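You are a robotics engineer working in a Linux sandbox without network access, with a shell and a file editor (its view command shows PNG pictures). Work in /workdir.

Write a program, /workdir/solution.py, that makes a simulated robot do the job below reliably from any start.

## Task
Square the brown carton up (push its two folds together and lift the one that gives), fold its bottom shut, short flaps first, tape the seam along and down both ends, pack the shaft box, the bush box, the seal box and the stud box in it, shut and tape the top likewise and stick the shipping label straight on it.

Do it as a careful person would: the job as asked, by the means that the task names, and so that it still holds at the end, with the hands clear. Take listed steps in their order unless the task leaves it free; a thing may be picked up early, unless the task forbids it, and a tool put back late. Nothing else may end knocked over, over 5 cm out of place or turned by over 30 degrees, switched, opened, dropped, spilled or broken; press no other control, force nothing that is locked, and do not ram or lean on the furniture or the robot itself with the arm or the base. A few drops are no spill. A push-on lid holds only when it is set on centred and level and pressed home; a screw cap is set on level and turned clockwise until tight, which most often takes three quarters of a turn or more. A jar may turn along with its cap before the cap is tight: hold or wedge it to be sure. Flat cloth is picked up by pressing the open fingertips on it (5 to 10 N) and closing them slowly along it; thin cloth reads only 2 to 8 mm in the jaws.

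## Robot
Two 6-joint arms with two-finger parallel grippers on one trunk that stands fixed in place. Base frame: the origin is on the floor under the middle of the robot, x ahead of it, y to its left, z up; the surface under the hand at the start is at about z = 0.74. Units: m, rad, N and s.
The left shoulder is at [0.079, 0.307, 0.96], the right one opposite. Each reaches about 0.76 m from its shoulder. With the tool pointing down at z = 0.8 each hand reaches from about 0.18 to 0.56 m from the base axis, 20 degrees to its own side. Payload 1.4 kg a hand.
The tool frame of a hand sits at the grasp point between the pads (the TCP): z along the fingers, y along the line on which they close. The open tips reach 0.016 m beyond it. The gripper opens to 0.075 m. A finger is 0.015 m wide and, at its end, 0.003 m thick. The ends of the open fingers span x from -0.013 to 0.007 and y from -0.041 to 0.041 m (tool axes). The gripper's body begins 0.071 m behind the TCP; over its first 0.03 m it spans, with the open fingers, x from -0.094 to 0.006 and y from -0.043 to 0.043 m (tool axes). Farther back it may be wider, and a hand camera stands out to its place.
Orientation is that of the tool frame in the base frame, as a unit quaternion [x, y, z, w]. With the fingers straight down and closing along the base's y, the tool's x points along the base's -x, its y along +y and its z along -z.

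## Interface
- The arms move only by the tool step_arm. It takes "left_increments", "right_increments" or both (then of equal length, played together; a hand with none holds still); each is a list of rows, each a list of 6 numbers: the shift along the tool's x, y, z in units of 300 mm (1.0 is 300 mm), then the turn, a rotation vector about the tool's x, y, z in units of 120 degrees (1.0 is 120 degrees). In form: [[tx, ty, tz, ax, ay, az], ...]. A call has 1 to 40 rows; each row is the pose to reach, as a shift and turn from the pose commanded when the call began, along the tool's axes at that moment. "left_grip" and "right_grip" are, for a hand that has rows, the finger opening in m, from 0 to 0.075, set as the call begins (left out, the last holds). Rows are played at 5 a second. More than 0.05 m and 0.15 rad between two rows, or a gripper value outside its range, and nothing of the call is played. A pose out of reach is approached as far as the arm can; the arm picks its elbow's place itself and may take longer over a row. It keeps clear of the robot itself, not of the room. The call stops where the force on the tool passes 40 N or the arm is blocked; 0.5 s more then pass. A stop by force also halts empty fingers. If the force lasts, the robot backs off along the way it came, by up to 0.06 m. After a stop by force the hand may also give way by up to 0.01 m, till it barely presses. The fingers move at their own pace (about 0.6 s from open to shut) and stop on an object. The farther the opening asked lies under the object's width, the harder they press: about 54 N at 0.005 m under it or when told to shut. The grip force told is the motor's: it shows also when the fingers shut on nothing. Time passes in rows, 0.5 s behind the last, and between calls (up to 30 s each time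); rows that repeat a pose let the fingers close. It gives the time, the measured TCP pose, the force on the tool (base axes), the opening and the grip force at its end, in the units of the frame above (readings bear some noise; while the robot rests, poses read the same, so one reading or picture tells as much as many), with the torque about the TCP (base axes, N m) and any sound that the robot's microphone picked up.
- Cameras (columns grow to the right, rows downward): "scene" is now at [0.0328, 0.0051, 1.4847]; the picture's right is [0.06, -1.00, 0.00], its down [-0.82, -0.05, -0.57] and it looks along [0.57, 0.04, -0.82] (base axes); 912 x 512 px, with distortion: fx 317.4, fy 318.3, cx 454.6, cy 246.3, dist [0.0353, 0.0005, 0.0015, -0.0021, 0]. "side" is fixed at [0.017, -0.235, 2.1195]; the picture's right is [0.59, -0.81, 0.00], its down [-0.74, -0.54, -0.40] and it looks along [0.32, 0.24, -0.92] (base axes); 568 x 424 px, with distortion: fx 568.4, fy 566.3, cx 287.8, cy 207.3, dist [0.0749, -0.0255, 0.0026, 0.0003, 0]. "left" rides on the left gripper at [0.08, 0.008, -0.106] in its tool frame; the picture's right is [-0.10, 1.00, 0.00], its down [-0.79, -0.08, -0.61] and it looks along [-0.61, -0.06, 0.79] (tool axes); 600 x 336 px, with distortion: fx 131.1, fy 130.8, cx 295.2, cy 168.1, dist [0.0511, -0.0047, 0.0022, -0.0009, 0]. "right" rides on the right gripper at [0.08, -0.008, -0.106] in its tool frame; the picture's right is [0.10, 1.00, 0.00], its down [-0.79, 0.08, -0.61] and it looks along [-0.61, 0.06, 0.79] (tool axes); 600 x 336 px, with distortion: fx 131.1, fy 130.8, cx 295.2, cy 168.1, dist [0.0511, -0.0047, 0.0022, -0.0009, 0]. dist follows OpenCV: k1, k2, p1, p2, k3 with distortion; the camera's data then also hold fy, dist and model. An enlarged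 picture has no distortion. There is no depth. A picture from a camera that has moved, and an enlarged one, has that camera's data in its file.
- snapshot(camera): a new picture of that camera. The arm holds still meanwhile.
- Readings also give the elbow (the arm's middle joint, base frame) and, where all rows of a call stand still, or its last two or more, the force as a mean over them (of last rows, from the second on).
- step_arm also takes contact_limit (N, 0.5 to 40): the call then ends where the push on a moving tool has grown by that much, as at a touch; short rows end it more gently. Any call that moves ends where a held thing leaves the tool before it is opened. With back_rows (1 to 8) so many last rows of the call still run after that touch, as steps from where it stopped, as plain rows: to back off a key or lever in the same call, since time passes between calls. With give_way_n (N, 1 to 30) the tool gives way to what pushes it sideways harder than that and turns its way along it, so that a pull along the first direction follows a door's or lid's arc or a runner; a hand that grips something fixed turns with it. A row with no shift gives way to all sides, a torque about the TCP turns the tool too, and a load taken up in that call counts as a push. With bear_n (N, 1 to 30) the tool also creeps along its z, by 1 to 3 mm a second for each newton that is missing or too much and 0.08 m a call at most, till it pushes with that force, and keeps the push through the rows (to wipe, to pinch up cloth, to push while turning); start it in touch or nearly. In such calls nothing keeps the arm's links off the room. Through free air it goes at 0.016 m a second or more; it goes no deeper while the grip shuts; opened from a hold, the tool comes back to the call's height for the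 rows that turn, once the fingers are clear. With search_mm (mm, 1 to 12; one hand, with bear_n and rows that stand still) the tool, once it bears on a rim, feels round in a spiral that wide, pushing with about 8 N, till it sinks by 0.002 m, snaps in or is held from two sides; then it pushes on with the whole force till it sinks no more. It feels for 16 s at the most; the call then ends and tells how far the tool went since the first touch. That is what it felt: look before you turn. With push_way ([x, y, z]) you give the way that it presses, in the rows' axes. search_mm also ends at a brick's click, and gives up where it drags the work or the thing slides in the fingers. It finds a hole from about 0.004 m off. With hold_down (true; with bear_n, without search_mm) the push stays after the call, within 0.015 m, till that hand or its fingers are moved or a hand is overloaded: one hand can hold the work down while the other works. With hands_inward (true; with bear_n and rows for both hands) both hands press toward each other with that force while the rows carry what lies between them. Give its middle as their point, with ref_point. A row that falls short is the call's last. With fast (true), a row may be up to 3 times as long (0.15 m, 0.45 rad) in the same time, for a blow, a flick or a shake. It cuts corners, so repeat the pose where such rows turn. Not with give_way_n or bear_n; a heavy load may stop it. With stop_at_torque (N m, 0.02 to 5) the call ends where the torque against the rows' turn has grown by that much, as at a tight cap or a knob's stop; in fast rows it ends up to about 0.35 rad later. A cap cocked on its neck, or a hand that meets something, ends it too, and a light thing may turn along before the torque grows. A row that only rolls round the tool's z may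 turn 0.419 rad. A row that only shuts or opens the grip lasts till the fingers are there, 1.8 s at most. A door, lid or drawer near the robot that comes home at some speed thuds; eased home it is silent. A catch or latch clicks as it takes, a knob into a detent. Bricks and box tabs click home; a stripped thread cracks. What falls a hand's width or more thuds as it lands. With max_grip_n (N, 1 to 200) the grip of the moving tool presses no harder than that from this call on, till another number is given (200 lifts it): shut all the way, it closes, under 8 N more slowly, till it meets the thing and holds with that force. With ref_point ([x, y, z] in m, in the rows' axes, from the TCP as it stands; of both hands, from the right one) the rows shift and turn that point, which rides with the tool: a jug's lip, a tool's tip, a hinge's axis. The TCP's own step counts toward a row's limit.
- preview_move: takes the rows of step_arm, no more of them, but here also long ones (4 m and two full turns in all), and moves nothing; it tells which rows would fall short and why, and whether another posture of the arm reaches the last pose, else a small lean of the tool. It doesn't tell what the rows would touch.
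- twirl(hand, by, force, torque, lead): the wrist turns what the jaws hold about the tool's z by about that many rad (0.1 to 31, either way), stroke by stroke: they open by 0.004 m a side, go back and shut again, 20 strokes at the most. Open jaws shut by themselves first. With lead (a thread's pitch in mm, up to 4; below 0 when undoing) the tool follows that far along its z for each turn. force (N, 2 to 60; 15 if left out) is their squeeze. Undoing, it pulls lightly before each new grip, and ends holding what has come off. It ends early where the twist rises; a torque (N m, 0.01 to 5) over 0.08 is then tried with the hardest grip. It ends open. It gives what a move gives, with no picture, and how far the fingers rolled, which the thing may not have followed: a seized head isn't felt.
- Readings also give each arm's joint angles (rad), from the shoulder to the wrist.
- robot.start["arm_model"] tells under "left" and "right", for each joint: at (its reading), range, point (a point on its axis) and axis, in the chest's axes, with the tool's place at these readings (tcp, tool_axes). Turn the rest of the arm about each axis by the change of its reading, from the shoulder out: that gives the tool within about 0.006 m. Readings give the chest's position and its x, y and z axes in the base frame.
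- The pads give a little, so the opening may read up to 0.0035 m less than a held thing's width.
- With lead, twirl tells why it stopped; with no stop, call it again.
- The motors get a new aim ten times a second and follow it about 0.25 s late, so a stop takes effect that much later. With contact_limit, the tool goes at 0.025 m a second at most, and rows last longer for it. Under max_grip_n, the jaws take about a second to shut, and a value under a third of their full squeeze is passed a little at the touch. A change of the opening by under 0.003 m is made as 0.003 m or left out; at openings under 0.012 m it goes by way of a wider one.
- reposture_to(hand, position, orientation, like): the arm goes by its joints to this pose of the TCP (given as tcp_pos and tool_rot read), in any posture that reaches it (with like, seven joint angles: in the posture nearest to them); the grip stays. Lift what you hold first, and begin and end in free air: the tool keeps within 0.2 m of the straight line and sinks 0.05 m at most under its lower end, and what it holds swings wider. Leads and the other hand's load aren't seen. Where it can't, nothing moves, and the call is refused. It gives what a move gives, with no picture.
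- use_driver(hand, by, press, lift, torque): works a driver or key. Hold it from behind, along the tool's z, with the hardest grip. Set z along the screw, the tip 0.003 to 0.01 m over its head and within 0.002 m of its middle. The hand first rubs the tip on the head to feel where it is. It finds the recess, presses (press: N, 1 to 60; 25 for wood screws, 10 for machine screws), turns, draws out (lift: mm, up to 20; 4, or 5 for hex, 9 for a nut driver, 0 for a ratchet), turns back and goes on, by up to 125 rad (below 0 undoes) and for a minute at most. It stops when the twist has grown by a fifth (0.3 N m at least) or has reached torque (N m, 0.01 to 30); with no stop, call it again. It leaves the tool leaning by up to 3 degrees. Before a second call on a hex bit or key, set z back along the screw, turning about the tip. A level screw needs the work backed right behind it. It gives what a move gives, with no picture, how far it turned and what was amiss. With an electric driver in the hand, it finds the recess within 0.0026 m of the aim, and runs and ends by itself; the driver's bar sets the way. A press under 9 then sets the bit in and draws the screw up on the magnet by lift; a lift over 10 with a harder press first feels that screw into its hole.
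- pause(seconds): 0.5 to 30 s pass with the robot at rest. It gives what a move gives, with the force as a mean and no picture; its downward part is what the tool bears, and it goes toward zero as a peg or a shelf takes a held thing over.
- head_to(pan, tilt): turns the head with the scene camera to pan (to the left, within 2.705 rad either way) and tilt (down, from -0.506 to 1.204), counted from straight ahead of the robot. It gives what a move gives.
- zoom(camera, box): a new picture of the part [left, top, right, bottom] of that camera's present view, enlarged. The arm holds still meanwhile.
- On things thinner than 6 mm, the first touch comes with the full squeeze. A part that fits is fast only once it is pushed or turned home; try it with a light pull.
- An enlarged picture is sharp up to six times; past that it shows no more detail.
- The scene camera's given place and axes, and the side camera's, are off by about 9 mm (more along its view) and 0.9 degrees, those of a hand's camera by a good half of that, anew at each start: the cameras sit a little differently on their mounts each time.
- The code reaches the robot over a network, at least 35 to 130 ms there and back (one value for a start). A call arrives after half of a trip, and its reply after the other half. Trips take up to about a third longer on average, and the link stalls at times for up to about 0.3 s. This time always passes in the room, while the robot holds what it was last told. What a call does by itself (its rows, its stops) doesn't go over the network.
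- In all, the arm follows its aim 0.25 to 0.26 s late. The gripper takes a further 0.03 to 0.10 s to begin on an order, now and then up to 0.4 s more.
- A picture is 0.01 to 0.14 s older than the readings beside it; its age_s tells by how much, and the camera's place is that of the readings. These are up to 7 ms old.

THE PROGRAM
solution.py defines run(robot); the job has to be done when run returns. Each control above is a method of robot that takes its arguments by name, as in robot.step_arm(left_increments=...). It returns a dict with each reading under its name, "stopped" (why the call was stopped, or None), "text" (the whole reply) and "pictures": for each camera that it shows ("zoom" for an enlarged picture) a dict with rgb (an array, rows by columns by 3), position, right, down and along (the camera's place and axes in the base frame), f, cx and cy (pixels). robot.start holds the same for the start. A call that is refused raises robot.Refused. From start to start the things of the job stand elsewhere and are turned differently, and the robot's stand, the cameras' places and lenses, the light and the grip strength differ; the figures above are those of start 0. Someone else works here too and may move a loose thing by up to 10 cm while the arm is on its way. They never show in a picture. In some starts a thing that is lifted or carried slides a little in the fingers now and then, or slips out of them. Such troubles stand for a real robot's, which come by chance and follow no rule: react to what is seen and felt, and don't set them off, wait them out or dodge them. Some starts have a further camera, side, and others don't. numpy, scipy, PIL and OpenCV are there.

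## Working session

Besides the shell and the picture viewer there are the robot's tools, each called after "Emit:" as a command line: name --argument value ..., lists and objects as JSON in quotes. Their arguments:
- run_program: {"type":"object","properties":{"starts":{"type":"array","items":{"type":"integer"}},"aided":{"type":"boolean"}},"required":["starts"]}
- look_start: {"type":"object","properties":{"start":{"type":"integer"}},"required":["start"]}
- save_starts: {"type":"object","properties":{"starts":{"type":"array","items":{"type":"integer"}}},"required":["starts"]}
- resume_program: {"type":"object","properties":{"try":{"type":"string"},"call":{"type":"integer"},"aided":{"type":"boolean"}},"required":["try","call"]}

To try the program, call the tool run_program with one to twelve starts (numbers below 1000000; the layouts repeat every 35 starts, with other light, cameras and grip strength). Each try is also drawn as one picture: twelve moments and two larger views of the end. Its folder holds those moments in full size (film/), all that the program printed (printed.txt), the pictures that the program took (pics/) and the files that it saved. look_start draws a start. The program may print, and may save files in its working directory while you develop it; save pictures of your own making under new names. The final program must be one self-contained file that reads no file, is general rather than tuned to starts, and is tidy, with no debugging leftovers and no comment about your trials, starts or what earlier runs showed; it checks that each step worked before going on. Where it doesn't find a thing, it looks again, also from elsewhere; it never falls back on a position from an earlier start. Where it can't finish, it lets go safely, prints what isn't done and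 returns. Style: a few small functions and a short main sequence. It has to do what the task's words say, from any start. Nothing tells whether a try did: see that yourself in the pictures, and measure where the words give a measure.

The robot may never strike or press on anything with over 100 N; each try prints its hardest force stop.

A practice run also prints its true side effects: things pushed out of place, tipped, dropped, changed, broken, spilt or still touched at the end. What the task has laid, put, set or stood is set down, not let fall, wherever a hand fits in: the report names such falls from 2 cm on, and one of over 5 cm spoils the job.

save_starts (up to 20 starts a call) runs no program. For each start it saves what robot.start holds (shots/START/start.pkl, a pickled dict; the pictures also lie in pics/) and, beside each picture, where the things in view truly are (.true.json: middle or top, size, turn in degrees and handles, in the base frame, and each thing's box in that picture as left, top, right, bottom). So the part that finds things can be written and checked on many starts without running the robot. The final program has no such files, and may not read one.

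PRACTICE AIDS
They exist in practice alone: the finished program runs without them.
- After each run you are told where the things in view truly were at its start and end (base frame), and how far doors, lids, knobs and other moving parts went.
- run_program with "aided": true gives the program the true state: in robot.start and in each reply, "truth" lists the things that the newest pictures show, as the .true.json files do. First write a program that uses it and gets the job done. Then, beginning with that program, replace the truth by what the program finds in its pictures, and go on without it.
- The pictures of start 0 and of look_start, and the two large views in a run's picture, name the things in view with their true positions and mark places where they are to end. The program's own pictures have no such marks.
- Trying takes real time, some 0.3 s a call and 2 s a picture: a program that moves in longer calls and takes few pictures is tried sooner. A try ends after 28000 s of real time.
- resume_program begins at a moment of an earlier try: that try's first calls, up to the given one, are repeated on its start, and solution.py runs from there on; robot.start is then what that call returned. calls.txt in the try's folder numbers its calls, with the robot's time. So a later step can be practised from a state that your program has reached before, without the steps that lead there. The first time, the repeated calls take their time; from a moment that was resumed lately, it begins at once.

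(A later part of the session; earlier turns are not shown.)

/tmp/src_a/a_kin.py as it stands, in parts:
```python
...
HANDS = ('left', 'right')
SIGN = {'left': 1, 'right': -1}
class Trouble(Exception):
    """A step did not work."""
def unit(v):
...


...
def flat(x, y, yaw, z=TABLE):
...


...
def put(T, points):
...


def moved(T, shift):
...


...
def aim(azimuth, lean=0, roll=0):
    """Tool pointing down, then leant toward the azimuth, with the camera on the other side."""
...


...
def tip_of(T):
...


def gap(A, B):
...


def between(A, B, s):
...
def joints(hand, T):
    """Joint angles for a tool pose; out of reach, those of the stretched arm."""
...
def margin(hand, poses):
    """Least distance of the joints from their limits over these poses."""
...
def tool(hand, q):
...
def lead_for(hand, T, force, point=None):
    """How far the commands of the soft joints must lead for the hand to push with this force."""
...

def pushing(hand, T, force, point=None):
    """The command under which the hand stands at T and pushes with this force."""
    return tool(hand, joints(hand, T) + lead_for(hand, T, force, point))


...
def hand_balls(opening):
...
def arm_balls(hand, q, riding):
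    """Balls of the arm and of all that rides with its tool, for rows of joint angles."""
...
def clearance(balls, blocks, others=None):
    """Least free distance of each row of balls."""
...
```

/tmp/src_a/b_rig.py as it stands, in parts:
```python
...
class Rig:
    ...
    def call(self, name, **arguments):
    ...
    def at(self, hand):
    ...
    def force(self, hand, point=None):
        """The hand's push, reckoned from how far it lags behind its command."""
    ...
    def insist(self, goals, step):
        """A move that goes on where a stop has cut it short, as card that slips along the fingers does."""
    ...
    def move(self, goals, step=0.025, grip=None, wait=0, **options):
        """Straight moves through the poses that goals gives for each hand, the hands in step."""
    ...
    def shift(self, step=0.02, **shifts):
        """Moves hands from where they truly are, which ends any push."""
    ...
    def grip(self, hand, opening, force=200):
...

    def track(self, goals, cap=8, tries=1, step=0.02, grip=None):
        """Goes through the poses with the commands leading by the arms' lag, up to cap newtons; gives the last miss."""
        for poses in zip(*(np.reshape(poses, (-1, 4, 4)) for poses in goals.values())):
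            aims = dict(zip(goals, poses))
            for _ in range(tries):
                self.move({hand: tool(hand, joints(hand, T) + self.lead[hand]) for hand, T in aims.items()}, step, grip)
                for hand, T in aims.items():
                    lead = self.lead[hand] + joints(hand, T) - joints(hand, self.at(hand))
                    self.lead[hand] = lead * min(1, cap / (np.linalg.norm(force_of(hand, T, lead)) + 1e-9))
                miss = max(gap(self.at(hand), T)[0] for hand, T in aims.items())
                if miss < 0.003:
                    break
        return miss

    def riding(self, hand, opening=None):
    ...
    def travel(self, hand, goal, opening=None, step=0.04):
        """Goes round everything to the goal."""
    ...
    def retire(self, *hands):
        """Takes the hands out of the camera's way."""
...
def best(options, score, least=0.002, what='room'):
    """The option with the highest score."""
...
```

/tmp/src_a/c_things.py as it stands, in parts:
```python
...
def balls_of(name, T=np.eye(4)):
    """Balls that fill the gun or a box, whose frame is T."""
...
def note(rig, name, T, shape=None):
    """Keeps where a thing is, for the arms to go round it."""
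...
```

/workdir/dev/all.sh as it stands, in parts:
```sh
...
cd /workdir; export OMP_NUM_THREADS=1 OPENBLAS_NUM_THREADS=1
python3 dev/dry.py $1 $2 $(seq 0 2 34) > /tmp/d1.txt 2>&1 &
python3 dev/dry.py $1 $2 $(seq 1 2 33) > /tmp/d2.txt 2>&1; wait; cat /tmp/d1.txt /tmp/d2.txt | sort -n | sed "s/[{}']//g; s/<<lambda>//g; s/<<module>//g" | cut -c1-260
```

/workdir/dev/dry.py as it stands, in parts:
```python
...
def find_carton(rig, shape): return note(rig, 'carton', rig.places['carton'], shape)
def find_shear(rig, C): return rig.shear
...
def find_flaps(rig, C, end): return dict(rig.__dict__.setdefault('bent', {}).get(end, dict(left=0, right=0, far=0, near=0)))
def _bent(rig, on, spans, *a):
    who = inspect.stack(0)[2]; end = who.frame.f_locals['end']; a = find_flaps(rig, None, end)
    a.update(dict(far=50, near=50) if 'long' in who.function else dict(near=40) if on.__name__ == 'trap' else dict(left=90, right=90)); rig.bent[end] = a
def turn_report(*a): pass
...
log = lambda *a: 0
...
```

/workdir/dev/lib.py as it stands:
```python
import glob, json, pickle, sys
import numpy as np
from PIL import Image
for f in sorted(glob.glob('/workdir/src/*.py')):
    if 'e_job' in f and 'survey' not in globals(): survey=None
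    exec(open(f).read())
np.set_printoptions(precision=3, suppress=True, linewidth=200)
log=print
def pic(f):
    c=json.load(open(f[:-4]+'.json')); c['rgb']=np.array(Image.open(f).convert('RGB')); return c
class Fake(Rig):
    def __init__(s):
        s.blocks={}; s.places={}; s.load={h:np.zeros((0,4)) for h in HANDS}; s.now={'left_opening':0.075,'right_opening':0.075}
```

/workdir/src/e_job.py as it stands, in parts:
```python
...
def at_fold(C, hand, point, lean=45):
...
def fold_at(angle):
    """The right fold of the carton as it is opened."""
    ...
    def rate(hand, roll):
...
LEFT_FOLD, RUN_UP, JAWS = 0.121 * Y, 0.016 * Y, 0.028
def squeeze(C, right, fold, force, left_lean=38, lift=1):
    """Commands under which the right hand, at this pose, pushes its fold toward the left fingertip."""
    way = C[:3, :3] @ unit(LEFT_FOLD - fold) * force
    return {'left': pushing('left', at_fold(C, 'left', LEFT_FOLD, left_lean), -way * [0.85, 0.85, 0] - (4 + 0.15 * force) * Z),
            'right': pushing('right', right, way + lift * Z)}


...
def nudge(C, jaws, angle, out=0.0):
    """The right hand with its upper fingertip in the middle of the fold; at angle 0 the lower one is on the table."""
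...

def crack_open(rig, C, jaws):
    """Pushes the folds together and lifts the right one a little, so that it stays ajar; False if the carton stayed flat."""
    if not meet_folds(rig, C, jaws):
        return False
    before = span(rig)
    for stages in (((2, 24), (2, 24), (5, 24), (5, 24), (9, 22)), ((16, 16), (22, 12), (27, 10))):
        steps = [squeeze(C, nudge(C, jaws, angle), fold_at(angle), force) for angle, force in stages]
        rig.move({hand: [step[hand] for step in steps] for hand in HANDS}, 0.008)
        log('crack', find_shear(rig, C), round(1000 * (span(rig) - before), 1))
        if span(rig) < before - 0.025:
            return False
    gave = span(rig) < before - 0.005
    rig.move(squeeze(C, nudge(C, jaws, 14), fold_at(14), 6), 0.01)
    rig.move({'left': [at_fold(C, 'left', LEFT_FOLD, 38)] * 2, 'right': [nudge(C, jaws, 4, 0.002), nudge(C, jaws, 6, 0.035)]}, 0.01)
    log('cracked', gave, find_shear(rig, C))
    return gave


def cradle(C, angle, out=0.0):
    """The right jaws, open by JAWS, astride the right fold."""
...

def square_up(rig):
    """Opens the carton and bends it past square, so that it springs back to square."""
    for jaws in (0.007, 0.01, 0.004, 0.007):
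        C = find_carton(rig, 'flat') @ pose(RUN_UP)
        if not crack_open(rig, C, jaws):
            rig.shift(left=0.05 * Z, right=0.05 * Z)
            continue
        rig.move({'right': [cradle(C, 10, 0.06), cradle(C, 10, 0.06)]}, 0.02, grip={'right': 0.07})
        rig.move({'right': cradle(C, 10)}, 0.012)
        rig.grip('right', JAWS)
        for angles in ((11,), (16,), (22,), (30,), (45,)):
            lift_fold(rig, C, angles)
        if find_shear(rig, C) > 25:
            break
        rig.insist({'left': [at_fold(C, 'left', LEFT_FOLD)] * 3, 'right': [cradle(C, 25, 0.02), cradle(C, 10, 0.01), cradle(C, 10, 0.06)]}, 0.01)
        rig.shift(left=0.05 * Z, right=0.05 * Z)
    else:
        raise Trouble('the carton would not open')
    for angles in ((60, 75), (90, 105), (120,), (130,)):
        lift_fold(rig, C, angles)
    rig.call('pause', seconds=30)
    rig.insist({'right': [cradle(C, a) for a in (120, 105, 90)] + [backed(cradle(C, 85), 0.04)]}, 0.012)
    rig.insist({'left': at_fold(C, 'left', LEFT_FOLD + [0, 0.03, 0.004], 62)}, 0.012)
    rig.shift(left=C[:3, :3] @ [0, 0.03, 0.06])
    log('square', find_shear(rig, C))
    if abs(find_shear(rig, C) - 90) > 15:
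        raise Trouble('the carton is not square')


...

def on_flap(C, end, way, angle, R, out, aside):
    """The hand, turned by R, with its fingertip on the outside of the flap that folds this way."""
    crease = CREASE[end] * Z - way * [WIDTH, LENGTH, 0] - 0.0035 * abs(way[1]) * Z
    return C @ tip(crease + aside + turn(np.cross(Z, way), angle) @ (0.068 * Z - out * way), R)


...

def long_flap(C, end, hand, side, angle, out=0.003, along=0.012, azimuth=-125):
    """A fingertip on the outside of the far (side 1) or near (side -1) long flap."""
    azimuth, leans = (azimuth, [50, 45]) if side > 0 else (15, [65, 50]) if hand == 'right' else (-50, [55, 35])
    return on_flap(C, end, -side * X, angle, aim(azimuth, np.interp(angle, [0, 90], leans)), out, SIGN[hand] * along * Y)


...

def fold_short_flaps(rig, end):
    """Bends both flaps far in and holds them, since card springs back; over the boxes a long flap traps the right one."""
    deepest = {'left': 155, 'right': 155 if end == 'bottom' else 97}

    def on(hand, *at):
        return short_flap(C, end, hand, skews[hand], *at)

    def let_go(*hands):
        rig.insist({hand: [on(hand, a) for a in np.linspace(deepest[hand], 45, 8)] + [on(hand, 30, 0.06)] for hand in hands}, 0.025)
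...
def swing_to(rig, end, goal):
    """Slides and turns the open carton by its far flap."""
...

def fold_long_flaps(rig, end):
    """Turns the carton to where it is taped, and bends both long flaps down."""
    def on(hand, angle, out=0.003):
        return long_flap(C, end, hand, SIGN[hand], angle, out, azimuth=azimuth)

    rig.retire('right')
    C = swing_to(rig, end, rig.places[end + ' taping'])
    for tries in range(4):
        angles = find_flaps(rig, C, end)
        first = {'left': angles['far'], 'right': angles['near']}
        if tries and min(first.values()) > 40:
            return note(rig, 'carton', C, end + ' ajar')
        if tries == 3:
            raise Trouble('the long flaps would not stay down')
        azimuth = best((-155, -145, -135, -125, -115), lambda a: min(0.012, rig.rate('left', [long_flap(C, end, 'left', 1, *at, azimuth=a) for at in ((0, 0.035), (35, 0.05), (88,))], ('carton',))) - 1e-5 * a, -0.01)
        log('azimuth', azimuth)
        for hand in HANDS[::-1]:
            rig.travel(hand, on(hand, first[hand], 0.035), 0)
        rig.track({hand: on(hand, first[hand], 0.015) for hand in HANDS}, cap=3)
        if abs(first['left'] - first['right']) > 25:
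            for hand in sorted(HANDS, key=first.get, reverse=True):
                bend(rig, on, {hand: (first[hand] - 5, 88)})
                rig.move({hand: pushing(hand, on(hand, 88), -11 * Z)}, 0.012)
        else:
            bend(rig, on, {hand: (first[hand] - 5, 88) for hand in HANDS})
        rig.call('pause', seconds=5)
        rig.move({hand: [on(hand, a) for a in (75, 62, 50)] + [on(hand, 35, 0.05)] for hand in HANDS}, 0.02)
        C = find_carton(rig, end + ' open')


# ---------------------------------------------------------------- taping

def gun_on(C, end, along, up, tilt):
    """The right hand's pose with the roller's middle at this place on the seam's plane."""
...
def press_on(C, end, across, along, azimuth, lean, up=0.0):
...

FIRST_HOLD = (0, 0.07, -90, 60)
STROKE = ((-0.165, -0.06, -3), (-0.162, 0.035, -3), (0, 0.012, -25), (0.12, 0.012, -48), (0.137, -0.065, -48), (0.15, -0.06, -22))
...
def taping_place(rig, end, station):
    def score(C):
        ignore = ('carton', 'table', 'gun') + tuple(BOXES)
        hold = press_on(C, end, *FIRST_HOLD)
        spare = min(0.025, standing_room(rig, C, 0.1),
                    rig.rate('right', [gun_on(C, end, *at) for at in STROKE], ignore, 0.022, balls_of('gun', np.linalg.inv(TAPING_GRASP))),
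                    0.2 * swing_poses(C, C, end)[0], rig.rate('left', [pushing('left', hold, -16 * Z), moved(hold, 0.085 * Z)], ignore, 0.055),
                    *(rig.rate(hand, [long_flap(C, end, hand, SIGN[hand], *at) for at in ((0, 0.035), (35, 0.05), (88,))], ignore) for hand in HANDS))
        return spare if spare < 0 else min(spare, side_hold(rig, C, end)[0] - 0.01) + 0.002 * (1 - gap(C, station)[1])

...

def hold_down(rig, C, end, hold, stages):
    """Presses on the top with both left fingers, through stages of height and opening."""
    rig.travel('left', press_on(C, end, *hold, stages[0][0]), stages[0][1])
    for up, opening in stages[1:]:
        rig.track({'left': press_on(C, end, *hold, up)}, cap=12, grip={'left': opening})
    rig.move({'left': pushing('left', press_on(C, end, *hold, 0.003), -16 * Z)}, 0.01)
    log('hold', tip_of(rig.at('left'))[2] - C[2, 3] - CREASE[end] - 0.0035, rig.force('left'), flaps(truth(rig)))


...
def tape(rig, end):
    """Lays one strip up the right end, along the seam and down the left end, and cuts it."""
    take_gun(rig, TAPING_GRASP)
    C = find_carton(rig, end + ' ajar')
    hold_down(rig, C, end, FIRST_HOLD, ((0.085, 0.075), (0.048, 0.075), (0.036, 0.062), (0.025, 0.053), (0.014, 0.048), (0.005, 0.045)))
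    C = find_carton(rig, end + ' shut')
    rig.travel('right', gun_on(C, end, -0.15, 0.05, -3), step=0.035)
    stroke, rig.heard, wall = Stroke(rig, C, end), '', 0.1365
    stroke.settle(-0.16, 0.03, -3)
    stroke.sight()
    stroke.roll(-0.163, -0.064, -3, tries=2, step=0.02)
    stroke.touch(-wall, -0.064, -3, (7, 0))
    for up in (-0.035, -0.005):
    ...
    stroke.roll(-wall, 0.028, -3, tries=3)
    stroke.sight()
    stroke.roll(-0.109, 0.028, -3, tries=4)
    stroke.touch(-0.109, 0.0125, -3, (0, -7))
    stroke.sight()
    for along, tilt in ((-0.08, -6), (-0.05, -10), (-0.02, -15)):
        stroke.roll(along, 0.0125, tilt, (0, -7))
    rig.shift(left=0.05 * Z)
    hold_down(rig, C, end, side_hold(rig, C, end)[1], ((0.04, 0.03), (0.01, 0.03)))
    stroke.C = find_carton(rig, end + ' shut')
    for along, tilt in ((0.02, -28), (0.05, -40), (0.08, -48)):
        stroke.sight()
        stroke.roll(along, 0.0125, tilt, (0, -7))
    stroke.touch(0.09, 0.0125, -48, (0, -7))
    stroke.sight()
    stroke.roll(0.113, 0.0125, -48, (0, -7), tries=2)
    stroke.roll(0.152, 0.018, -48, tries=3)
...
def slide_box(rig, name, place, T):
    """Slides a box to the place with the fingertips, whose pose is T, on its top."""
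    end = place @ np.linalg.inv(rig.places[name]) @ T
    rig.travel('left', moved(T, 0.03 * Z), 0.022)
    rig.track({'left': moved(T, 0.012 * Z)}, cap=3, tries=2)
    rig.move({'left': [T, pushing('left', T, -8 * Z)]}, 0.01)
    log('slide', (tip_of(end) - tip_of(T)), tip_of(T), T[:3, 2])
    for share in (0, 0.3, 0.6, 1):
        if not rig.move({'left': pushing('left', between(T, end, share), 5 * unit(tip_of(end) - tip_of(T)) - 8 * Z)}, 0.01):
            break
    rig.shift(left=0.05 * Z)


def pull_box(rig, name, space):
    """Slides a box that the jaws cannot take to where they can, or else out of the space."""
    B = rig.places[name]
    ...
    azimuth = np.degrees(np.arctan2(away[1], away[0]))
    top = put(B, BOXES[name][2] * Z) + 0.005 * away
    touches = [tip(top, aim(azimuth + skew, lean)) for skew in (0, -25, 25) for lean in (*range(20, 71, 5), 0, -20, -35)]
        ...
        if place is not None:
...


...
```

Emit:
run_program --starts '[19]' --aided true

```text
start 19: the program ran to its end; ended at 7 s after 1 calls; force stops 0; side effects: none; picture: runs/074_start19/film.png
truly, at the start (base frame, m): brown carton middle [0.409, 0.086, 0.742], turned -83.0 degrees; shaft box middle [0.605, 0.214, 0.765], turned 2.0 degrees; brown carton inside top [0.364, 0.08, 0.828], turned -83.0 degrees; bush box middle [0.577, 0.379, 0.757], turned -39.0 degrees; seal box middle [0.347, 0.277, 0.753], turned -97.0 degrees; stud box middle [0.424, 0.415, 0.754], turned -112.0 degrees; shipping label middle [0.495, -0.45, 0.815], turned -90.0 degrees; brown carton back bottom flap middle [0.336, -0.095, 0.752], turned to 0.0 degrees (shut 90.0, open 0.0); brown carton front bottom flap middle [0.315, 0.074, 0.742], turned to 0.0 degrees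 (shut 90.0, open 0.0); brown carton back wall middle [0.43, -0.083, 0.752], turned to 178.0 degrees (shut 90.0, open 0.0); brown carton left bottom flap middle [0.315, 0.109, 0.749], turned to 0.0 degrees (shut 90.0, open 0.0); brown carton left wall middle [0.404, 0.12, 0.749], turned to 2.0 degrees (shut 90.0, open 0.0); brown carton back top flap middle [0.523, -0.071, 0.752], turned to 0.0 degrees (shut 90.0, open 0.0); red tape gun middle [0.41, -0.273, 0.769], turned -10.0 degrees; brown carton front top flap middle [0.502, 0.097, 0.742], turned to 0.0 degrees (shut 90.0, open 0.0); brown carton left top flap middle [0.493, 0.132, 0.749], turned to 0.0 degrees (shut 90.0, open 0.0)
truly, at the end (base frame, m): brown carton middle [0.409, 0.086, 0.742], turned -83.0 degrees; shaft box middle [0.605, 0.214, 0.765], turned 2.0 degrees; brown carton inside top [0.364, 0.08, 0.828], turned -83.0 degrees; bush box middle [0.577, 0.379, 0.757], turned -39.0 degrees; seal box middle [0.347, 0.277, 0.753], turned -97.0 degrees; stud box middle [0.424, 0.415, 0.754], turned -112.0 degrees; shipping label middle [0.495, -0.45, 0.815], turned -90.0 degrees; brown carton back bottom flap middle [0.336, -0.095, 0.752], turned to 0.0 degrees (shut 90.0, open 0.0); brown carton front bottom flap middle [0.315, 0.074, 0.742], turned to 0.0 degrees (shut 90.0, open 0.0); brown carton back wall middle [0.43, -0.083, 0.752], turned to 178.0 degrees (shut 90.0, open 0.0); brown carton left bottom flap middle [0.315, 0.109, 0.749], turned to 0.0 degrees (shut 90.0, open 0.0); brown carton left wall middle [0.404, 0.12, 0.749], turned to 2.0 degrees (shut 90.0, open 0.0); brown carton back top flap middle [0.523, -0.071, 0.752], turned to 0.0 degrees (shut 90.0, open 0.0); red tape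 gun middle [0.41, -0.273, 0.769], turned -10.0 degrees; brown carton front top flap middle [0.502, 0.097, 0.742], turned to 0.0 degrees (shut 90.0, open 0.0); brown carton left top flap middle [0.493, 0.132, 0.749], turned to 0.0 degrees (shut 90.0, open 0.0)
truly, parts that move: brown carton back bottom flap turns from 90 (shut) to 0 (open) degrees: 0 at the start, 0 to 0 on the way, 0 at the end; brown carton front bottom flap turns from 90 (shut) to 0 (open) degrees: 0 at the start, 0 to 0 on the way, 0 at the end; brown carton back wall turns from 90 (shut) to 0 (open) degrees: 178 at the start, 178 to 178 on the way, 178 at the end; brown carton left bottom flap turns from 90 (shut) to 0 (open) degrees: 0 at the start, 0 to 0 on the way, 0 at the end; brown carton left wall turns from 90 (shut) to 0 (open) degrees: 2 at the start, 2 to 2 on the way, 2 at the end; brown carton back top flap turns from 90 (shut) to 0 (open) degrees: 0 at the start, 0 to 0 on the way, 0 at the end; brown carton front top flap turns from 90 (shut) to 0 (open) degrees: 0 at the start, 0 to 0 on the way, 0 at the end; brown carton left top flap turns from 90 (shut) to 0 (open) degrees: 0 at the start, 0 to 0 on the way, 0 at the end
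real 00:50:52 00:51:14
```

Emit:
run_program --starts '[3]' --aided true

```text
start 3: the program ran to its end; ended at 7 s after 1 calls; force stops 0; side effects: none; picture: runs/075_start3/film.png
truly, at the start (base frame, m): brown carton middle [0.436, 0.145, 0.742], turned -78.0 degrees; shaft box middle [0.618, 0.419, 0.765], turned 118.0 degrees; brown carton inside top [0.392, 0.136, 0.828], turned -78.0 degrees; bush box middle [0.628, 0.264, 0.757], turned 91.0 degrees; seal box middle [0.397, 0.472, 0.753], turned -53.0 degrees; stud box middle [0.478, 0.339, 0.754], turned -141.0 degrees; shipping label middle [0.476, -0.45, 0.815], turned -97.0 degrees; brown carton back bottom flap middle [0.379, -0.04, 0.752], turned to 0.0 degrees (shut 90.0, open 0.0); brown carton front bottom flap middle [0.344, 0.126, 0.742], turned to 0.0 degrees (shut 90.0, open 0.0); brown carton left bottom flap middle [0.34, 0.161, 0.749], turned to 0.0 degrees (shut 90.0, open 0.0); brown carton back wall middle [0.471, -0.021, 0.752], turned to 178.0 degrees (shut 90.0, open 0.0); brown carton left wall middle [0.428, 0.18, 0.749], turned to 2.0 degrees (shut 90.0, open 0.0); brown carton back top flap middle [0.563, -0.001, 0.752], turned to 0.0 degrees (shut 90.0, open 0.0); red tape gun middle [0.466, -0.233, 0.769], turned 4.0 degrees; brown carton front top flap middle [0.527, 0.165, 0.742], turned to 0.0 degrees (shut 90.0, open 0.0); brown carton left top flap middle [0.516, 0.198, 0.749], turned to 0.0 degrees (shut 90.0, open 0.0)
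truly, at the end (base frame, m): brown carton middle [0.436, 0.145, 0.742], turned -78.0 degrees; shaft box middle [0.618, 0.419, 0.765], turned 118.0 degrees; brown carton inside top [0.392, 0.136, 0.828], turned -78.0 degrees; bush box middle [0.628, 0.264, 0.757], turned 91.0 degrees; seal box middle [0.397, 0.472, 0.753], turned -53.0 degrees; stud box middle [0.478, 0.339, 0.754], turned -141.0 degrees; shipping label middle [0.476, -0.45, 0.815], turned -97.0 degrees; brown carton back bottom flap middle [0.379, -0.04, 0.752], turned to 0.0 degrees (shut 90.0, open 0.0); brown carton front bottom flap middle [0.344, 0.126, 0.742], turned to 0.0 degrees (shut 90.0, open 0.0); brown carton left bottom flap middle [0.34, 0.161, 0.749], turned to 0.0 degrees (shut 90.0, open 0.0); brown carton back wall middle [0.471, -0.021, 0.752], turned to 178.0 degrees (shut 90.0, open 0.0); brown carton left wall middle [0.428, 0.18, 0.749], turned to 2.0 degrees (shut 90.0, open 0.0); brown carton back top flap middle [0.563, -0.001, 0.752], turned to 0.0 degrees (shut 90.0, open 0.0); red tape gun middle [0.466, -0.233, 0.769], turned 4.0 degrees; brown carton front top flap middle [0.527, 0.165, 0.742], turned to 0.0 degrees (shut 90.0, open 0.0); brown carton left top flap middle [0.516, 0.198, 0.749], turned to 0.0 degrees (shut 90.0, open 0.0)
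truly, parts that move: brown carton back bottom flap turns from 90 (shut) to 0 (open) degrees: 0 at the start, 0 to 0 on the way, 0 at the end; brown carton front bottom flap turns from 90 (shut) to 0 (open) degrees: 0 at the start, 0 to 0 on the way, 0 at the end; brown carton left bottom flap turns from 90 (shut) to 0 (open) degrees: 0 at the start, 0 to 0 on the way, 0 at the end; brown carton back wall turns from 90 (shut) to 0 (open) degrees: 178 at the start, 178 to 178 on the way, 178 at the end; brown carton left wall turns from 90 (shut) to 0 (open) degrees: 2 at the start, 2 to 2 on the way, 2 at the end; brown carton back top flap turns from 90 (shut) to 0 (open) degrees: 0 at the start, 0 to 0 on the way, 0 at the end; brown carton front top flap turns from 90 (shut) to 0 (open) degrees: 0 at the start, 0 to 0 on the way, 0 at the end; brown carton left top flap turns from 90 (shut) to 0 (open) degrees: 0 at the start, 0 to 0 on the way, 0 at the end
real 00:52:13 00:52:26
```

```bash
cd /workdir && for s in 19 3 2 15 14 25 10; do echo "-- $s"; grep -E '^(hover|crack|lift|square)' runs/073_start$s/o.txt | cut -c1-110 | head -9; done; awk '/square_up/' runs/073_start10/t.txt | cut -c1-200 | sed 's/square_up/SQ/' | head -24
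```

```text
-- 19
hover 0.005090097423302685 -0.0007000000000000322 0.7386321836046165
crack 10.4 -6.4
crack 26.9 -9.9
cracked True 4.8
lift 11 11.7 [0.001 0.004 0.008] [0.003 0.002 0.001] 0.375
lift 16 15.5 [0.    0.003 0.005] [0.003 0.003 0.   ] 0.375
lift 22 20.5 [0.001 0.    0.002] [ 0.001  0.003 -0.   ] 0.374
lift 30 28.5 [ 0.001 -0.     0.002] [ 0.003  0.005 -0.   ] 0.37
lift 45 44.3 [ 0.003 -0.     0.004] [ 0.003  0.005 -0.   ] 0.356
-- 3
hover 0.003090097423302683 -0.0011999999999999771 0.7393308933357621
crack 9.0 -6.2
crack 24.7 -7.0
cracked True 2.1
lift 11 16.6 [-0.001  0.012  0.017] [ 0.001 -0.002  0.001] 0.365
lift 16 20.0 [-0.001  0.011  0.013] [-0.001 -0.002  0.001] 0.364
lift 22 25.6 [0.    0.011 0.011] [-0.001 -0.001  0.001] 0.361
lift 30 32.9 [-0.001  0.01   0.009] [-0.    -0.     0.001] 0.357
lift 45 39.0 [ 0.001 -0.002  0.004] [-0.     0.     0.001] 0.352
-- 2
hover -0.0009099025766973207 -0.0010999999999999881 0.7428280922148678
crack 10.1 -8.0
crack 26.8 -10.0
cracked True 3.9
lift 11 18.2 [0.002 0.008 0.019] [ 0.001 -0.004  0.004] 0.366
lift 16 21.2 [0.002 0.008 0.013] [ 0.    -0.003  0.004] 0.365
lift 22 27.4 [0.002 0.009 0.013] [ 0.001 -0.001  0.004] 0.363
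lift 30 35.5 [0.003 0.01  0.013] [0.002 0.    0.004] 0.357
lift 45 40.8 [ 0.005 -0.002  0.005] [0.002 0.001 0.004] 0.352
-- 15
hover 0.002490097423302638 -0.0009999999999999992 0.7390599609216723
crack 11.3 -7.9
crack 27.6 -10.6
cracked True 4.1
lift 11 13.6 [-0.001  0.011  0.012] [ 0.003 -0.     0.001] 0.366
lift 16 16.1 [-0.001  0.008  0.005] [0.003 0.    0.   ] 0.366
lift 22 21.9 [-0.001  0.007  0.004] [0.003 0.    0.   ] 0.365
lift 30 30.2 [-0.     0.007  0.005] [0.002 0.002 0.001] 0.36
lift 45 43.3 [0.001 0.004 0.005] [0.003 0.002 0.   ] 0.348
-- 14
hover 0.005090097423302685 1.734723475976807e-18 0.7386556229536205
crack 9.2 -6.3
crack 27.1 -10.1
cracked True 5.1
lift 11 5.5 [0.001 0.001 0.004] [-0.001 -0.     0.001] 0.376
lift 16 13.8 [-0.     0.001  0.002] [-0.     0.002  0.001] 0.376
lift 22 19.6 [0.001 0.    0.002] [0.002 0.004 0.001] 0.375
lift 30 27.2 [ 0.003 -0.001  0.002] [0.002 0.005 0.001] 0.371
lift 45 42.9 [ 0.003 -0.002  0.005] [0.002 0.005 0.   ] 0.357
-- 25
hover 0.00119009742330267 -9.999999999998725e-05 0.737795419624526
crack 12.2 -8.8
crack 29.1 -12.2
cracked True 5.5
lift 11 12.0 [-0.001  0.009  0.009] [-0.    -0.001  0.001] 0.367
lift 16 16.1 [-0.001  0.007  0.006] [-0. -0.  0.] 0.368
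lift 22 21.4 [-0.001  0.005  0.004] [-0.001  0.    -0.   ] 0.367
lift 30 29.3 [-0.     0.004  0.004] [-0.     0.001 -0.001] 0.363
lift 45 43.1 [0.001 0.001 0.004] [ 0.001  0.002 -0.001] 0.351
-- 10
hover 0.002890097423302705 9.999999999999072e-05 0.7370724282778175
crack 10.0 -8.1
crack 25.8 -8.6
cracked True 4.1
lift 11 2.0 [-0.005  0.016  0.016] [ 0.002 -0.003 -0.   ] 0.359
lift 16 2.0 [-0.005  0.012  0.008] [ 0.002 -0.002 -0.001] 0.36
lift 22 3.4 [-0.003  0.008  0.007] [ 0.002 -0.002 -0.001] 0.361
lift 30 3.4 [-0.     0.001  0.002] [ 0.002 -0.001 -0.001] 0.362
lift 45 8.0 [ 0.005 -0.011  0.   ] [ 0.001  0.    -0.001] 0.361
65 133 meet_folds<crack_open<SQ C[443, 47, 748]/12/90 bw=178 L[1, 226, -3]F[0, -1, -6]o0 R[0, -225, 3]F[0, 0, -3]o6   
68 138 meet_folds<crack_open<SQ C[439, 70, 748]/12/90 bw=178 L[0, 200, -2]F[0, -8, -5]o0 R[-4, -202, 10]F[0, 7, 0]o6   
69 141 crack_open<SQ<_run_code C[438, 71, 759]/12/90 bw=170 L[2, 196, -1]F[-1, -17, -6]o0 R[-6, -196, 35]F[0, 18, 0]o5   
70 143 crack_open<SQ<_run_code C[438, 78, 782]/12/90 bw=154 L[3, 191, -2]F[-1, -8, -4]o0 R[-6, -194, 79]F[0, 7, 0]o6   
71 145 crack_open<SQ<_run_code C[440, 74, 770]/12/90 bw=163 L[2, 196, -1]F[-1, -5, -4]o0 R[-5, -201, 52]F[0, 3, -1]o6   
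72 148 crack_open<SQ<_run_code C[441, 69, 751]/13/90 bw=176 L[0, 202, 0]F[0, 0, 0]o0 R[-4, -247, 22]F[0, 0, 0]o6   
73 149 SQ<_run_code<_run_module_as_main C[441, 69, 751]/13/90 bw=176 R[-4, -234, 28]F[0, 0, -1]o70   
74 151 SQ<_run_code<_run_module_as_main C[441, 69, 751]/13/90 bw=176 R[1, -188, 29]F[0, 4, -3]o70   
75 152 grip<SQ<_run_code C[440, 71, 753]/13/90 bw=175 R[-5, -185, 22]F[0, 2, 0]o28   
76 155 insist<lift_fold<SQ C[440, 69, 768]/13/90 bw=178 L[2, 197, 0]F[-1, -13, -6]o0 R[-5, -159, 43]F[0, 15, -3]o30   
77 156 insist<lift_fold<SQ C[440, 70, 772]/12/90 bw=178 L[0, 197, -1]F[0, -11, -5]o0 R[-4, -160, 50]F[0, 12, -2]o29   
78 157 insist<lift_fold<SQ C[440, 72, 779]/13/90 bw=177 L[1, 196, -1]F[0, -9, -5]o0 R[-5, -160, 65]F[0, 10, -2]o29   
79 158 insist<lift_fold<SQ C[440, 74, 787]/13/90 bw=176 L[1, 194, -1]F[0, -6, -4]o0 R[-4, -159, 81]F[0, 9, -2]o29   
80 160 insist<lift_fold<SQ C[439, 81, 805]/13/90 bw=172 L[1, 189, -1]F[0, -5, -4]o0 R[-2, -153, 113]F[0, 10, -2]o29   
81 164 insist<SQ<_run_code C[456, 20, 767]/12/89 bw=178 L[-7, 253, -1]F[0, 0, 0]o0 R[-4, -174, 36]F[-1, -2, -2]o29   
82 166 shift<SQ<_run_code C[456, 24, 789]/12/90 bw=172 L[-10, 249, 46]F[0, 1, 1]o0 R[-2, -176, 86]F[0, 0, 0]o28   stopped in row 4 (right hand): the held thing left the tool; the comma
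89 173 meet_folds<crack_open<SQ C[478, 16, 754]/12/88 bw=178 L[-20, 241, -4]F[0, -1, -6]o0 R[9, -192, 14]F[-6, -5, -3]o20   
92 178 meet_folds<crack_open<SQ C[452, 44, 769]/13/88 bw=178 ftf=2 L[1, 199, -3]F[0, -6, -3]o0 R[-2, -181, 43]F[0, 5, -4]o18   
93 182 crack_open<SQ<_run_code C[451, 46, 778]/12/88 bw=178 ftf=2 L[0, 196, -2]F[0, -16, -5]o0 R[-1, -176, 63]F[0, 16, -4]o16   
94 184 crack_open<SQ<_run_code C[452, 50, 796]/13/88 bw=178 L[1, 193, -3]F[0, -6, -3]o0 R[-2, -177, 100]F[-1, 6, -3]o14   
95 186 crack_open<SQ<_run_code C[453, 48, 785]/14/88 bw=178 L[2, 197, -3]F[0, -3, -3]o0 R[-3, -183, 77]F[-1, 1, -4]o15   
96 188 crack_open<SQ<_run_code C[475, 18, 756]/13/88 bw=178 L[-16, 234, -2]F[0, 0, 1]o0 R[22, -200, 34]F[-9, -5, 0]o18   
97 190 shift<SQ<_run_code C[498, 31, 787]/15/83 bw=178 fbf=4 lbf=-3 L[-33, 228, 45]F[0, 1, 2]o0 R[7, -194, 80]F[-6, -5, 2]o14   stopped in row 6 (right hand): the force on the tool passed its l
```

```bash
cd /workdir && python3 - <<'E'
import re
def sub(path, a, b, n=1):
    s = open(path).read(); assert s.count(a) >= 1, (path, a); open(path, 'w').write(s.replace(a, b) if n == 0 else s.replace(a, b, n))
K, R, J = 'src/a_kin.py', 'src/b_rig.py', 'src/e_job.py'
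sub(K, '''def pushing(hand, T, force, point=None):
    """The command under which the hand stands at T and pushes with this force."""
    return tool(hand, joints(hand, T) + lead_for(hand, T, force, point))
''', '''def leading(hand, T, lead):
    """The command that is ahead of T by this lead, but not so far that the arm counts as blocked."""
    q = joints(hand, T)
    return tool(hand, q + lead * min(1, 0.115 / (gap(tool(hand, q + lead), T)[0] + 1e-9)))


def pushing(hand, T, force):
    """The command under which the hand stands at T and pushes with this force."""
    return leading(hand, T, lead_for(hand, T, force))
''')
sub(R, '''    def track(self, goals, cap=8, tries=1, step=0.02, grip=None):
        """Goes through the poses with the commands leading by the arms' lag, up to cap newtons; gives the last miss."""
''', '''    def level(self, hand, T):
        """The pose T at the height of what the hand bears on."""
        return moved(T, np.clip(tip_of(self.at(hand))[2] - tip_of(T)[2], -0.02, 0.02) * Z)

    def track(self, goals, cap=8, tries=1, step=0.02, grip=None, push=None):
        """Goes through the poses with the commands leading by the push and by the arms' lag, up to cap newtons more."""
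''')
sub(R, '''                self.move({hand: tool(hand, joints(hand, T) + self.lead[hand]) for hand, T in aims.items()}, step, grip)
''', '''                self.move({hand: leading(hand, T, self.lead[hand] + lead_for(hand, T, (push or {}).get(hand, 0 * Z))) for hand, T in aims.items()}, step, grip)
''')
sub(R, '''                miss = max(gap(self.at(hand), T)[0] for hand, T in aims.items())
                if miss < 0.003:
                    break
        return miss
''', '''                if max(gap(self.at(hand), T)[0] for hand, T in aims.items()) < 0.003:
                    break
''')
sub(J, "(4 + 0.15 * force) * Z", "(2 + 0.25 * force) * Z")
sub(J, '''    gave = span(rig) < before - 0.005
    rig.move(squeeze(C, nudge(C, jaws, 14), fold_at(14), 6), 0.01)
    rig.move({'left': [at_fold(C, 'left', LEFT_FOLD, 38)] * 2, 'right': [nudge(C, jaws, 4, 0.002), nudge(C, jaws, 6, 0.035)]}, 0.01)
''', '''    gave = span(rig) < before - 0.005
    for stages in (((33, 8.5), (40, 7.5)), ((28, 6), (20, 4))):
        press_folds(rig, C, jaws, stages)
        log('crack', find_shear(rig, C), round(1000 * (span(rig) - before), 1))
    rig.move({'left': [at_fold(C, 'left', LEFT_FOLD, 38)] * 2, 'right': [nudge(C, jaws, 12, 0.002), nudge(C, jaws, 14, 0.035)]}, 0.01)
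''')
sub(J, '''        steps = [squeeze(C, nudge(C, jaws, angle), fold_at(angle), force) for angle, force in stages]
        rig.move({hand: [step[hand] for step in steps] for hand in HANDS}, 0.008)
''', '''        press_folds(rig, C, jaws, stages)
''')
sub(J, '''def crack_open(''', '''def press_folds(rig, C, jaws, stages):
    steps = [squeeze(C, nudge(C, jaws, angle), fold_at(angle), force) for angle, force in stages]
    rig.move({hand: [step[hand] for step in steps] for hand in HANDS}, 0.008)


def crack_open(''')
sub(J, '''        rig.move({'right': [cradle(C, 10, 0.06), cradle(C, 10, 0.06)]}, 0.02, grip={'right': 0.07})
        rig.move({'right': cradle(C, 10)}, 0.012)
        rig.grip('right', JAWS)
        for angles in ((11,), (16,), (22,), (30,), (45,)):''', '''        rig.move({'right': [cradle(C, 13, 0.06), cradle(C, 13, 0.06)]}, 0.02, grip={'right': 0.07})
        rig.move({'right': cradle(C, 13)}, 0.012)
        rig.grip('right', JAWS)
        for angles in ((14,), (22,), (30,), (45,)):''')
sub(J, '''        rig.insist({'left': [at_fold(C, 'left', LEFT_FOLD)] * 3, 'right': [cradle(C, 25, 0.02), cradle(C, 10, 0.01), cradle(C, 10, 0.06)]}, 0.01)
''', '''        rig.insist({'left': [at_fold(C, 'left', LEFT_FOLD)] * 2, 'right': [cradle(C, 25), cradle(C, 10)]}, 0.01)
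        rig.grip('right', 0.07)
        rig.insist({'right': cradle(C, 10, 0.07)}, 0.012)
''')
sub(J, '''def on_flap(C, end, way, angle, R, out, aside):''', '''def on_flap(C, end, way, angle, R, out, aside, up=0.068):''')
sub(J, "@ (0.068 * Z - out * way), R)", "@ (up * Z - out * way), R)")
a = open(J).read()
i, j = a.index('def long_flap('), a.index('def fold_short_flaps(')
a = a[:i] + '''def long_flap(C, end, hand, side, angle, out=0.003, along=0.0, azimuth=-125, up=0.068):
    """A fingertip on the outside of the far (side 1) or near (side -1) long flap."""
    azimuth, leans = (azimuth, [50, 45]) if side > 0 else (0, [65, 50]) if hand == 'right' else (-50, [55, 35])
    return on_flap(C, end, -side * X, angle, aim(azimuth, np.interp(angle, [0, 90], leans)), out, along * Y, up)


def bend(rig, on, spans, cap=12, force=0, brace=None):
    """Bends flaps through their spans of angles; the fingertips wait for the card, so as not to slide down it.

    brace gives the hand that keeps the carton in place meanwhile, its pose and how hard it bears down."""
    angle, last = min(a for a, _ in spans.values()), max(b for _, b in spans.values())
    for _ in range(8 + int(last - angle) // 8):
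        goals, ways, push = {}, {}, {}
        for hand, span in spans.items():
            a = np.clip(angle, *span)
            goals[hand], ways[hand] = on(hand, a), unit(tip_of(on(hand, a + 1)) - tip_of(on(hand, a - 1)))
            push[hand] = force * min(1, (a - span[0]) / 28) * ways[hand]
        if brace:
            hand, T, down = brace
            goals[hand], ways[hand] = rig.level(hand, T) if down else T, sum(ways.values()) * [-1, -1, 0]
            push[hand] = sum(push.values()) * [-1, -1, 0] - down * Z
        rig.track(goals, cap, push=push)
        lag = sum((tip_of(T) - tip_of(rig.at(hand))) @ ways[hand] for hand, T in goals.items()) / len(spans) / 0.0012
        log(' bend', round(angle), round(lag))
        if angle == last and lag < 6:
            return
        angle = min(last, angle + np.clip(20 - lag, 0, 14))


''' + a[j:]
i, j = a.index('def fold_long_flaps('), a.index('# ---------------------------------------------------------------- taping')
a = a[:i] + '''def bend_long_flaps(rig, C, end, angles):
    """Bends one long flap down after the other, and the other hand keeps the carton from sliding away."""
    def on(hand, angle, out=0.003, up=0.068):
        return long_flap(C, end, hand, SIGN[hand], angle, out, azimuth=azimuth, up=up)

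    azimuth = best((-155, -145, -135, -125, -115), lambda a: min(0.012, rig.rate('left', [long_flap(C, end, 'left', 1, *at, azimuth=a) for at in ((0, 0.035), (35, 0.05), (88,))], ('carton',))) - 1e-5 * a, -0.01)
    for hand in HANDS[::-1]:
        rig.travel(hand, on(hand, angles[hand], 0.035), 0.04 * (hand == 'right'))
    order, brace = HANDS[::-1], None
    if angles['right'] < 25:
        order, brace = HANDS, ('right', on('right', angles['right'], 0, 0.04), 0)
        rig.track({'right': on('right', angles['right'], 0.015, 0.04)}, cap=3)
    for hand in order:
        rig.lead[hand] = np.zeros(6)
        rig.track({hand: on(hand, angles[hand], 0.015)}, cap=3)
        bend(rig, on, {hand: (angles[hand] - 5, 88)}, 7, 4.5, brace)
        brace, rig.lead[hand] = (hand, on(hand, 88), 11), np.zeros(6)
        rig.move({hand: pushing(hand, on(hand, 88), -11 * Z)}, 0.012)
    rig.call('pause', seconds=4)
    rig.move({hand: [on(hand, a) for a in (75, 62, 50)] + [on(hand, 35, 0.05)] for hand in HANDS}, 0.02)


def fold_long_flaps(rig, end):
    """Turns the carton to where it is taped, and bends its long flaps until they stay half shut."""
    rig.retire('right')
    for tries in range(4):
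        C = find_carton(rig, end + ' open')
        if find_flaps(rig, C, end)['far'] < 15:
            C = swing_to(rig, end, rig.places[end + ' taping'])
        angles = find_flaps(rig, C, end)
        if min(angles['far'], angles['near']) > 40:
            return note(rig, 'carton', C, end + ' ajar')
        if tries < 3:
            bend_long_flaps(rig, C, end, {'left': angles['far'], 'right': angles['near']})
    raise Trouble('the long flaps would not stay down')


''' + a[j:]
open(J, 'w').write(a)
sub(J, "FIRST_HOLD = (0, 0.07, -90, 60)", "FIRST_HOLD = (0, 0.07, -90, 45)")
sub(J, "[pushing('left', hold, -16 * Z), moved(hold, 0.085 * Z)]", "[pushing('left', hold, -14 * Z), moved(hold, 0.085 * Z)]")
sub(J, '''def hold_down(rig, C, end, hold, stages):''', '''def hold_down(rig, C, end, hold, stages, push):''')
sub(J, "press_on(C, end, *hold, 0.003), -16 * Z)}, 0.01)", "press_on(C, end, *hold, 0.003), C[:3, :3] @ push)}, 0.01)")
sub(J, "(0.014, 0.048), (0.005, 0.045)))", "(0.014, 0.048), (0.005, 0.042)), [0, -3, -14])")
sub(J, "((0.04, 0.03), (0.01, 0.03)))", "((0.04, 0.03), (0.01, 0.03)), -12 * Z)")
a = open(J).read()
i, j = a.index("    rig.move({'left': [T, pushing('left', T, -8 * Z)]}, 0.01)"), a.index("def pull_box(")
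a = a[:i] + '''    rig.lead['left'] = np.zeros(6)
    rig.move({'left': [T, pushing('left', T, -6 * Z)]}, 0.01)
    log('slide', (tip_of(end) - tip_of(T)), tip_of(T), T[:3, 2])
    for share in (0.2, 0.45, 0.7, 1, 1):
        rig.track({'left': rig.level('left', between(T, end, share))}, cap=5, step=0.012, push={'left': 2 * unit(tip_of(end) - tip_of(T)) - 6 * Z})
    rig.shift(left=0.05 * Z)


''' + a[j:]
open(J, 'w').write(a)
sub(J, "top = put(B, BOXES[name][2] * Z) + 0.005 * away", "top = put(B, BOXES[name][2] * Z) + 0.008 * away")
D = 'dev/dry.py'
sub(D, "    a.update(dict(far=50, near=50) if 'long' in who.function", "    a.update(dict(far=50, near=50) if 'long' in who.function")
E
cat dev/all.sh; grep -n "pushing(.*,.*,.*,.*)" src/e_job.py | head; (timeout 560 python3 dev/dry.py 1 17 19 3 2 14 25 10 & timeout 560 python3 dev/dry.py 1 17 1 0 13 23 26 5; wait)
```

```text
#!/bin/bash
# all.sh noise last
cd /workdir; export OMP_NUM_THREADS=1 OPENBLAS_NUM_THREADS=1
python3 dev/dry.py $1 $2 $(seq 0 2 34) > /tmp/d1.txt 2>&1 &
python3 dev/dry.py $1 $2 $(seq 1 2 33) > /tmp/d2.txt 2>&1; wait; cat /tmp/d1.txt /tmp/d2.txt | sort -n | sed "s/[{}']//g; s/<<lambda>//g; s/<<module>//g" | cut -c1-260
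69:    rig.move({hand: [pushing(hand, poses[0], -4 * Z)] + [pushing(hand, T, 2 * way[hand] - 4 * Z) for T in poses]
262:    return {'left': pushing('left', at_fold(C, 'left', LEFT_FOLD, left_lean), -way * [0.85, 0.85, 0] - (2 + 0.25 * force) * Z),
282:    rig.move({hand: [T, pushing(hand, T, -(7 if hand == 'left' else 3) * Z)] for hand, T in poses.items()}, 0.008)
368:        return {hand: [pushing(hand, clamp(C, hand, p, a + rolls[hand], out), -force * SIGN[hand] * C[:3, 1]) for C, p, a in stages] for hand in HANDS}
517:        rig.move({hand: pushing(hand, on(hand, 88), -11 * Z)}, 0.012)
569:                    0.2 * swing_poses(C, C, end)[0], rig.rate('left', [pushing('left', hold, -14 * Z), moved(hold, 0.085 * Z)], ignore, 0.055),
581:    rig.move({'left': pushing('left', press_on(C, end, *hold, 0.003), C[:3, :3] @ push)}, 0.01)
774:    rig.move({'left': [T, pushing('left', T, -6 * Z)]}, 0.01)
942:        rows += [moved(T, 0.015 * Z), T, pushing('left', T, -6 * Z), pushing('left', T, -6.1 * Z), T, moved(T, 0.015 * Z)]
1 t 1002 cpu 28 {'gun': 6, 'drag': 3, 'stud': 2, 'seal': 2, 'slid': 1, 'bush': 2, 'swin': 2, 'shaf': 1} (0.46,0.03,5) (0.45,0.00,0) (0.45,0.00,0) (0.51,0.00,55)  arms -0.001 insist<roll
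19 t 942 cpu 33 {'gun': 6, 'drag': 3, 'seal': 2, 'swin': 2, 'shaf': 1, 'bush': 1, 'stud': 1} (0.40,0.06,11) (0.45,0.00,0) (0.45,0.00,0) (0.42,-0.03,55)  arms -0.006 insist<roll
0 t 1028 cpu 36 {'gun': 6, 'drag': 5, 'stud': 2, 'seal': 2, 'swin': 4, 'slid': 1, 'shaf': 1, 'bush': 1} (0.38,0.18,17) (0.45,0.12,14) (0.45,0.08,0) (0.45,-0.03,55)  l bush box -0.007 slide_box<pull_box; arms 0.002 insist<roll
3 t 996 cpu 31 {'gun': 6, 'drag': 3, 'stud': 2, 'swin': 2, 'slid': 2, 'shaf': 1, 'bush': 1, 'seal': 1} (0.42,0.15,11) (0.45,0.00,0) (0.45,0.00,0) (0.48,-0.03,55)  arms 0.002 insist<roll
13 t 1005 cpu 29 {'gun': 6, 'drag': 4, 'seal': 2, 'swin': 2, 'slid': 1, 'shaf': 2, 'bush': 1, 'stud': 1} (0.42,0.15,11) (0.45,0.06,9) (0.45,0.06,9) (0.51,0.00,55)  r feeder -0.004 turn_over<upend; r feeder -0.003 travel<retire; arms -0.001 insist<roll
2 t 970 cpu 29 {'gun': 6, 'bush': 2, 'seal': 2, 'drag': 3, 'stud': 2, 'swin': 2, 'shaf': 2} (0.42,0.15,11) (0.45,0.00,0) (0.45,0.00,0) (0.48,-0.03,55)  arms 0.002 insist<roll
14 t 936 cpu 26 {'gun': 6, 'stud': 2, 'drag': 3, 'swin': 2, 'shaf': 1, 'bush': 1, 'seal': 1} (0.44,0.03,5) (0.48,0.03,4) (0.48,0.03,4) (0.42,-0.03,55)  r feeder -0.002 meet_folds<crack_open; arms -0.006 insist<roll
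23 t 938 cpu 34 {'gun': 6, 'drag': 3, 'swin': 2, 'slid': 1, 'shaf': 1, 'bush': 1, 'seal': 1, 'stud': 1} (0.40,0.15,17) (0.39,0.03,-1) (0.39,0.03,-1) (0.48,-0.03,55)  r feeder -0.005 meet_folds<crack_open; r feeder -0.006 turn_over<upend; arms 0.002 insist<roll
25 t 982 cpu 29 {'gun': 6, 'drag': 3, 'stud': 2, 'bush': 2, 'swin': 2, 'shaf': 1, 'seal': 2} (0.40,0.15,11) (0.45,0.00,0) (0.45,0.00,0) (0.42,-0.03,55)  arms -0.006 insist<roll
26 t 972 cpu 29 {'gun': 6, 'drag': 3, 'stud': 2, 'bush': 2, 'swin': 2, 'slid': 2, 'shaf': 1, 'seal': 1} (0.42,0.15,11) (0.45,0.00,0) (0.45,0.00,0) (0.42,-0.03,55)  l bush box -0.034 slide_box<pull_box; arms -0.006 insist<roll
10 t 992 cpu 28 {'gun': 6, 'drag': 3, 'stud': 2, 'swin': 2, 'slid': 2, 'shaf': 1, 'bush': 1, 'seal': 1} (0.42,0.15,11) (0.45,0.03,4) (0.45,0.03,4) (0.51,0.00,55)  r feeder -0.003 turn_over<upend; l seal box -0.009 slide_box<pull_box; arms -0.001 insist<roll
5 t 988 cpu 28 {'gun': 6, 'drag': 3, 'stud': 2, 'bush': 2, 'slid': 2, 'swin': 2, 'shaf': 1, 'seal': 2} (0.42,0.15,11) (0.48,0.06,8) (0.48,0.06,8) (0.48,-0.03,55)  arms 0.002 insist<roll
```

```bash
cd /workdir && cat > /tmp/h.py <<'E'
exec(open('/workdir/dev/lib.py').read())
for C in (flat(.42,-.03,55), flat(.51,0,55), flat(.45,-.03,45)):
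  gun = np.vstack([hand_balls(0.022), balls_of('gun', np.linalg.inv(TAPING_GRASP))])
  for along in (0.07,0.09):
    for lean in (45,52,60):
        H = press_on(C,'bottom',0,along,-90,lean)
        f = C[:3,:3]@[0,-3,-14]
        lead = gap(tool('left', joints('left',H)+lead_for('left',H,f)),H)[0]
        cl = [clearance(arm_balls('left', joints('left',H), hand_balls(0.042)), [], arm_balls('right', joints('right', gun_on(C,'bottom',a,0.0125,t)), gun)[0])[0] for a,t in ((-0.05,-10),(-0.02,-15),(-0.035,-6))]
        print(C[:2,3], along, lean, round(lead,3), np.round(cl,3), round(margin('left',H),2))
E
python3 /tmp/h.py
```

```text
[ 0.42 -0.03] 0.07 45 0.08 [0.1   0.062 0.089] 0.96
[ 0.42 -0.03] 0.07 52 0.092 [0.104 0.074 0.089] 0.82
[ 0.42 -0.03] 0.07 60 0.105 [0.105 0.075 0.09 ] 0.66
[ 0.42 -0.03] 0.09 45 0.078 [0.12  0.082 0.109] 0.89
[ 0.42 -0.03] 0.09 52 0.09 [0.124 0.094 0.109] 0.75
[ 0.42 -0.03] 0.09 60 0.103 [0.125 0.095 0.11 ] 0.59
[0.51 0.  ] 0.07 45 0.087 [0.1   0.062 0.089] 1.17
[0.51 0.  ] 0.07 52 0.1 [0.104 0.074 0.089] 1.01
[0.51 0.  ] 0.07 60 0.113 [0.105 0.075 0.09 ] 0.85
[0.51 0.  ] 0.09 45 0.084 [0.12  0.082 0.109] 1.08
[0.51 0.  ] 0.09 52 0.097 [0.124 0.094 0.109] 0.93
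[0.51 0.  ] 0.09 60 0.11 [0.125 0.095 0.11 ] 0.77
[ 0.45 -0.03] 0.07 45 0.083 [0.1   0.062 0.089] 1.05
[ 0.45 -0.03] 0.07 52 0.095 [0.104 0.074 0.089] 0.89
[ 0.45 -0.03] 0.07 60 0.109 [0.105 0.075 0.09 ] 0.73
[ 0.45 -0.03] 0.09 45 0.08 [0.12  0.082 0.109] 0.97
[ 0.45 -0.03] 0.09 52 0.093 [0.124 0.094 0.109] 0.82
[ 0.45 -0.03] 0.09 60 0.106 [0.125 0.095 0.11 ] 0.66
```

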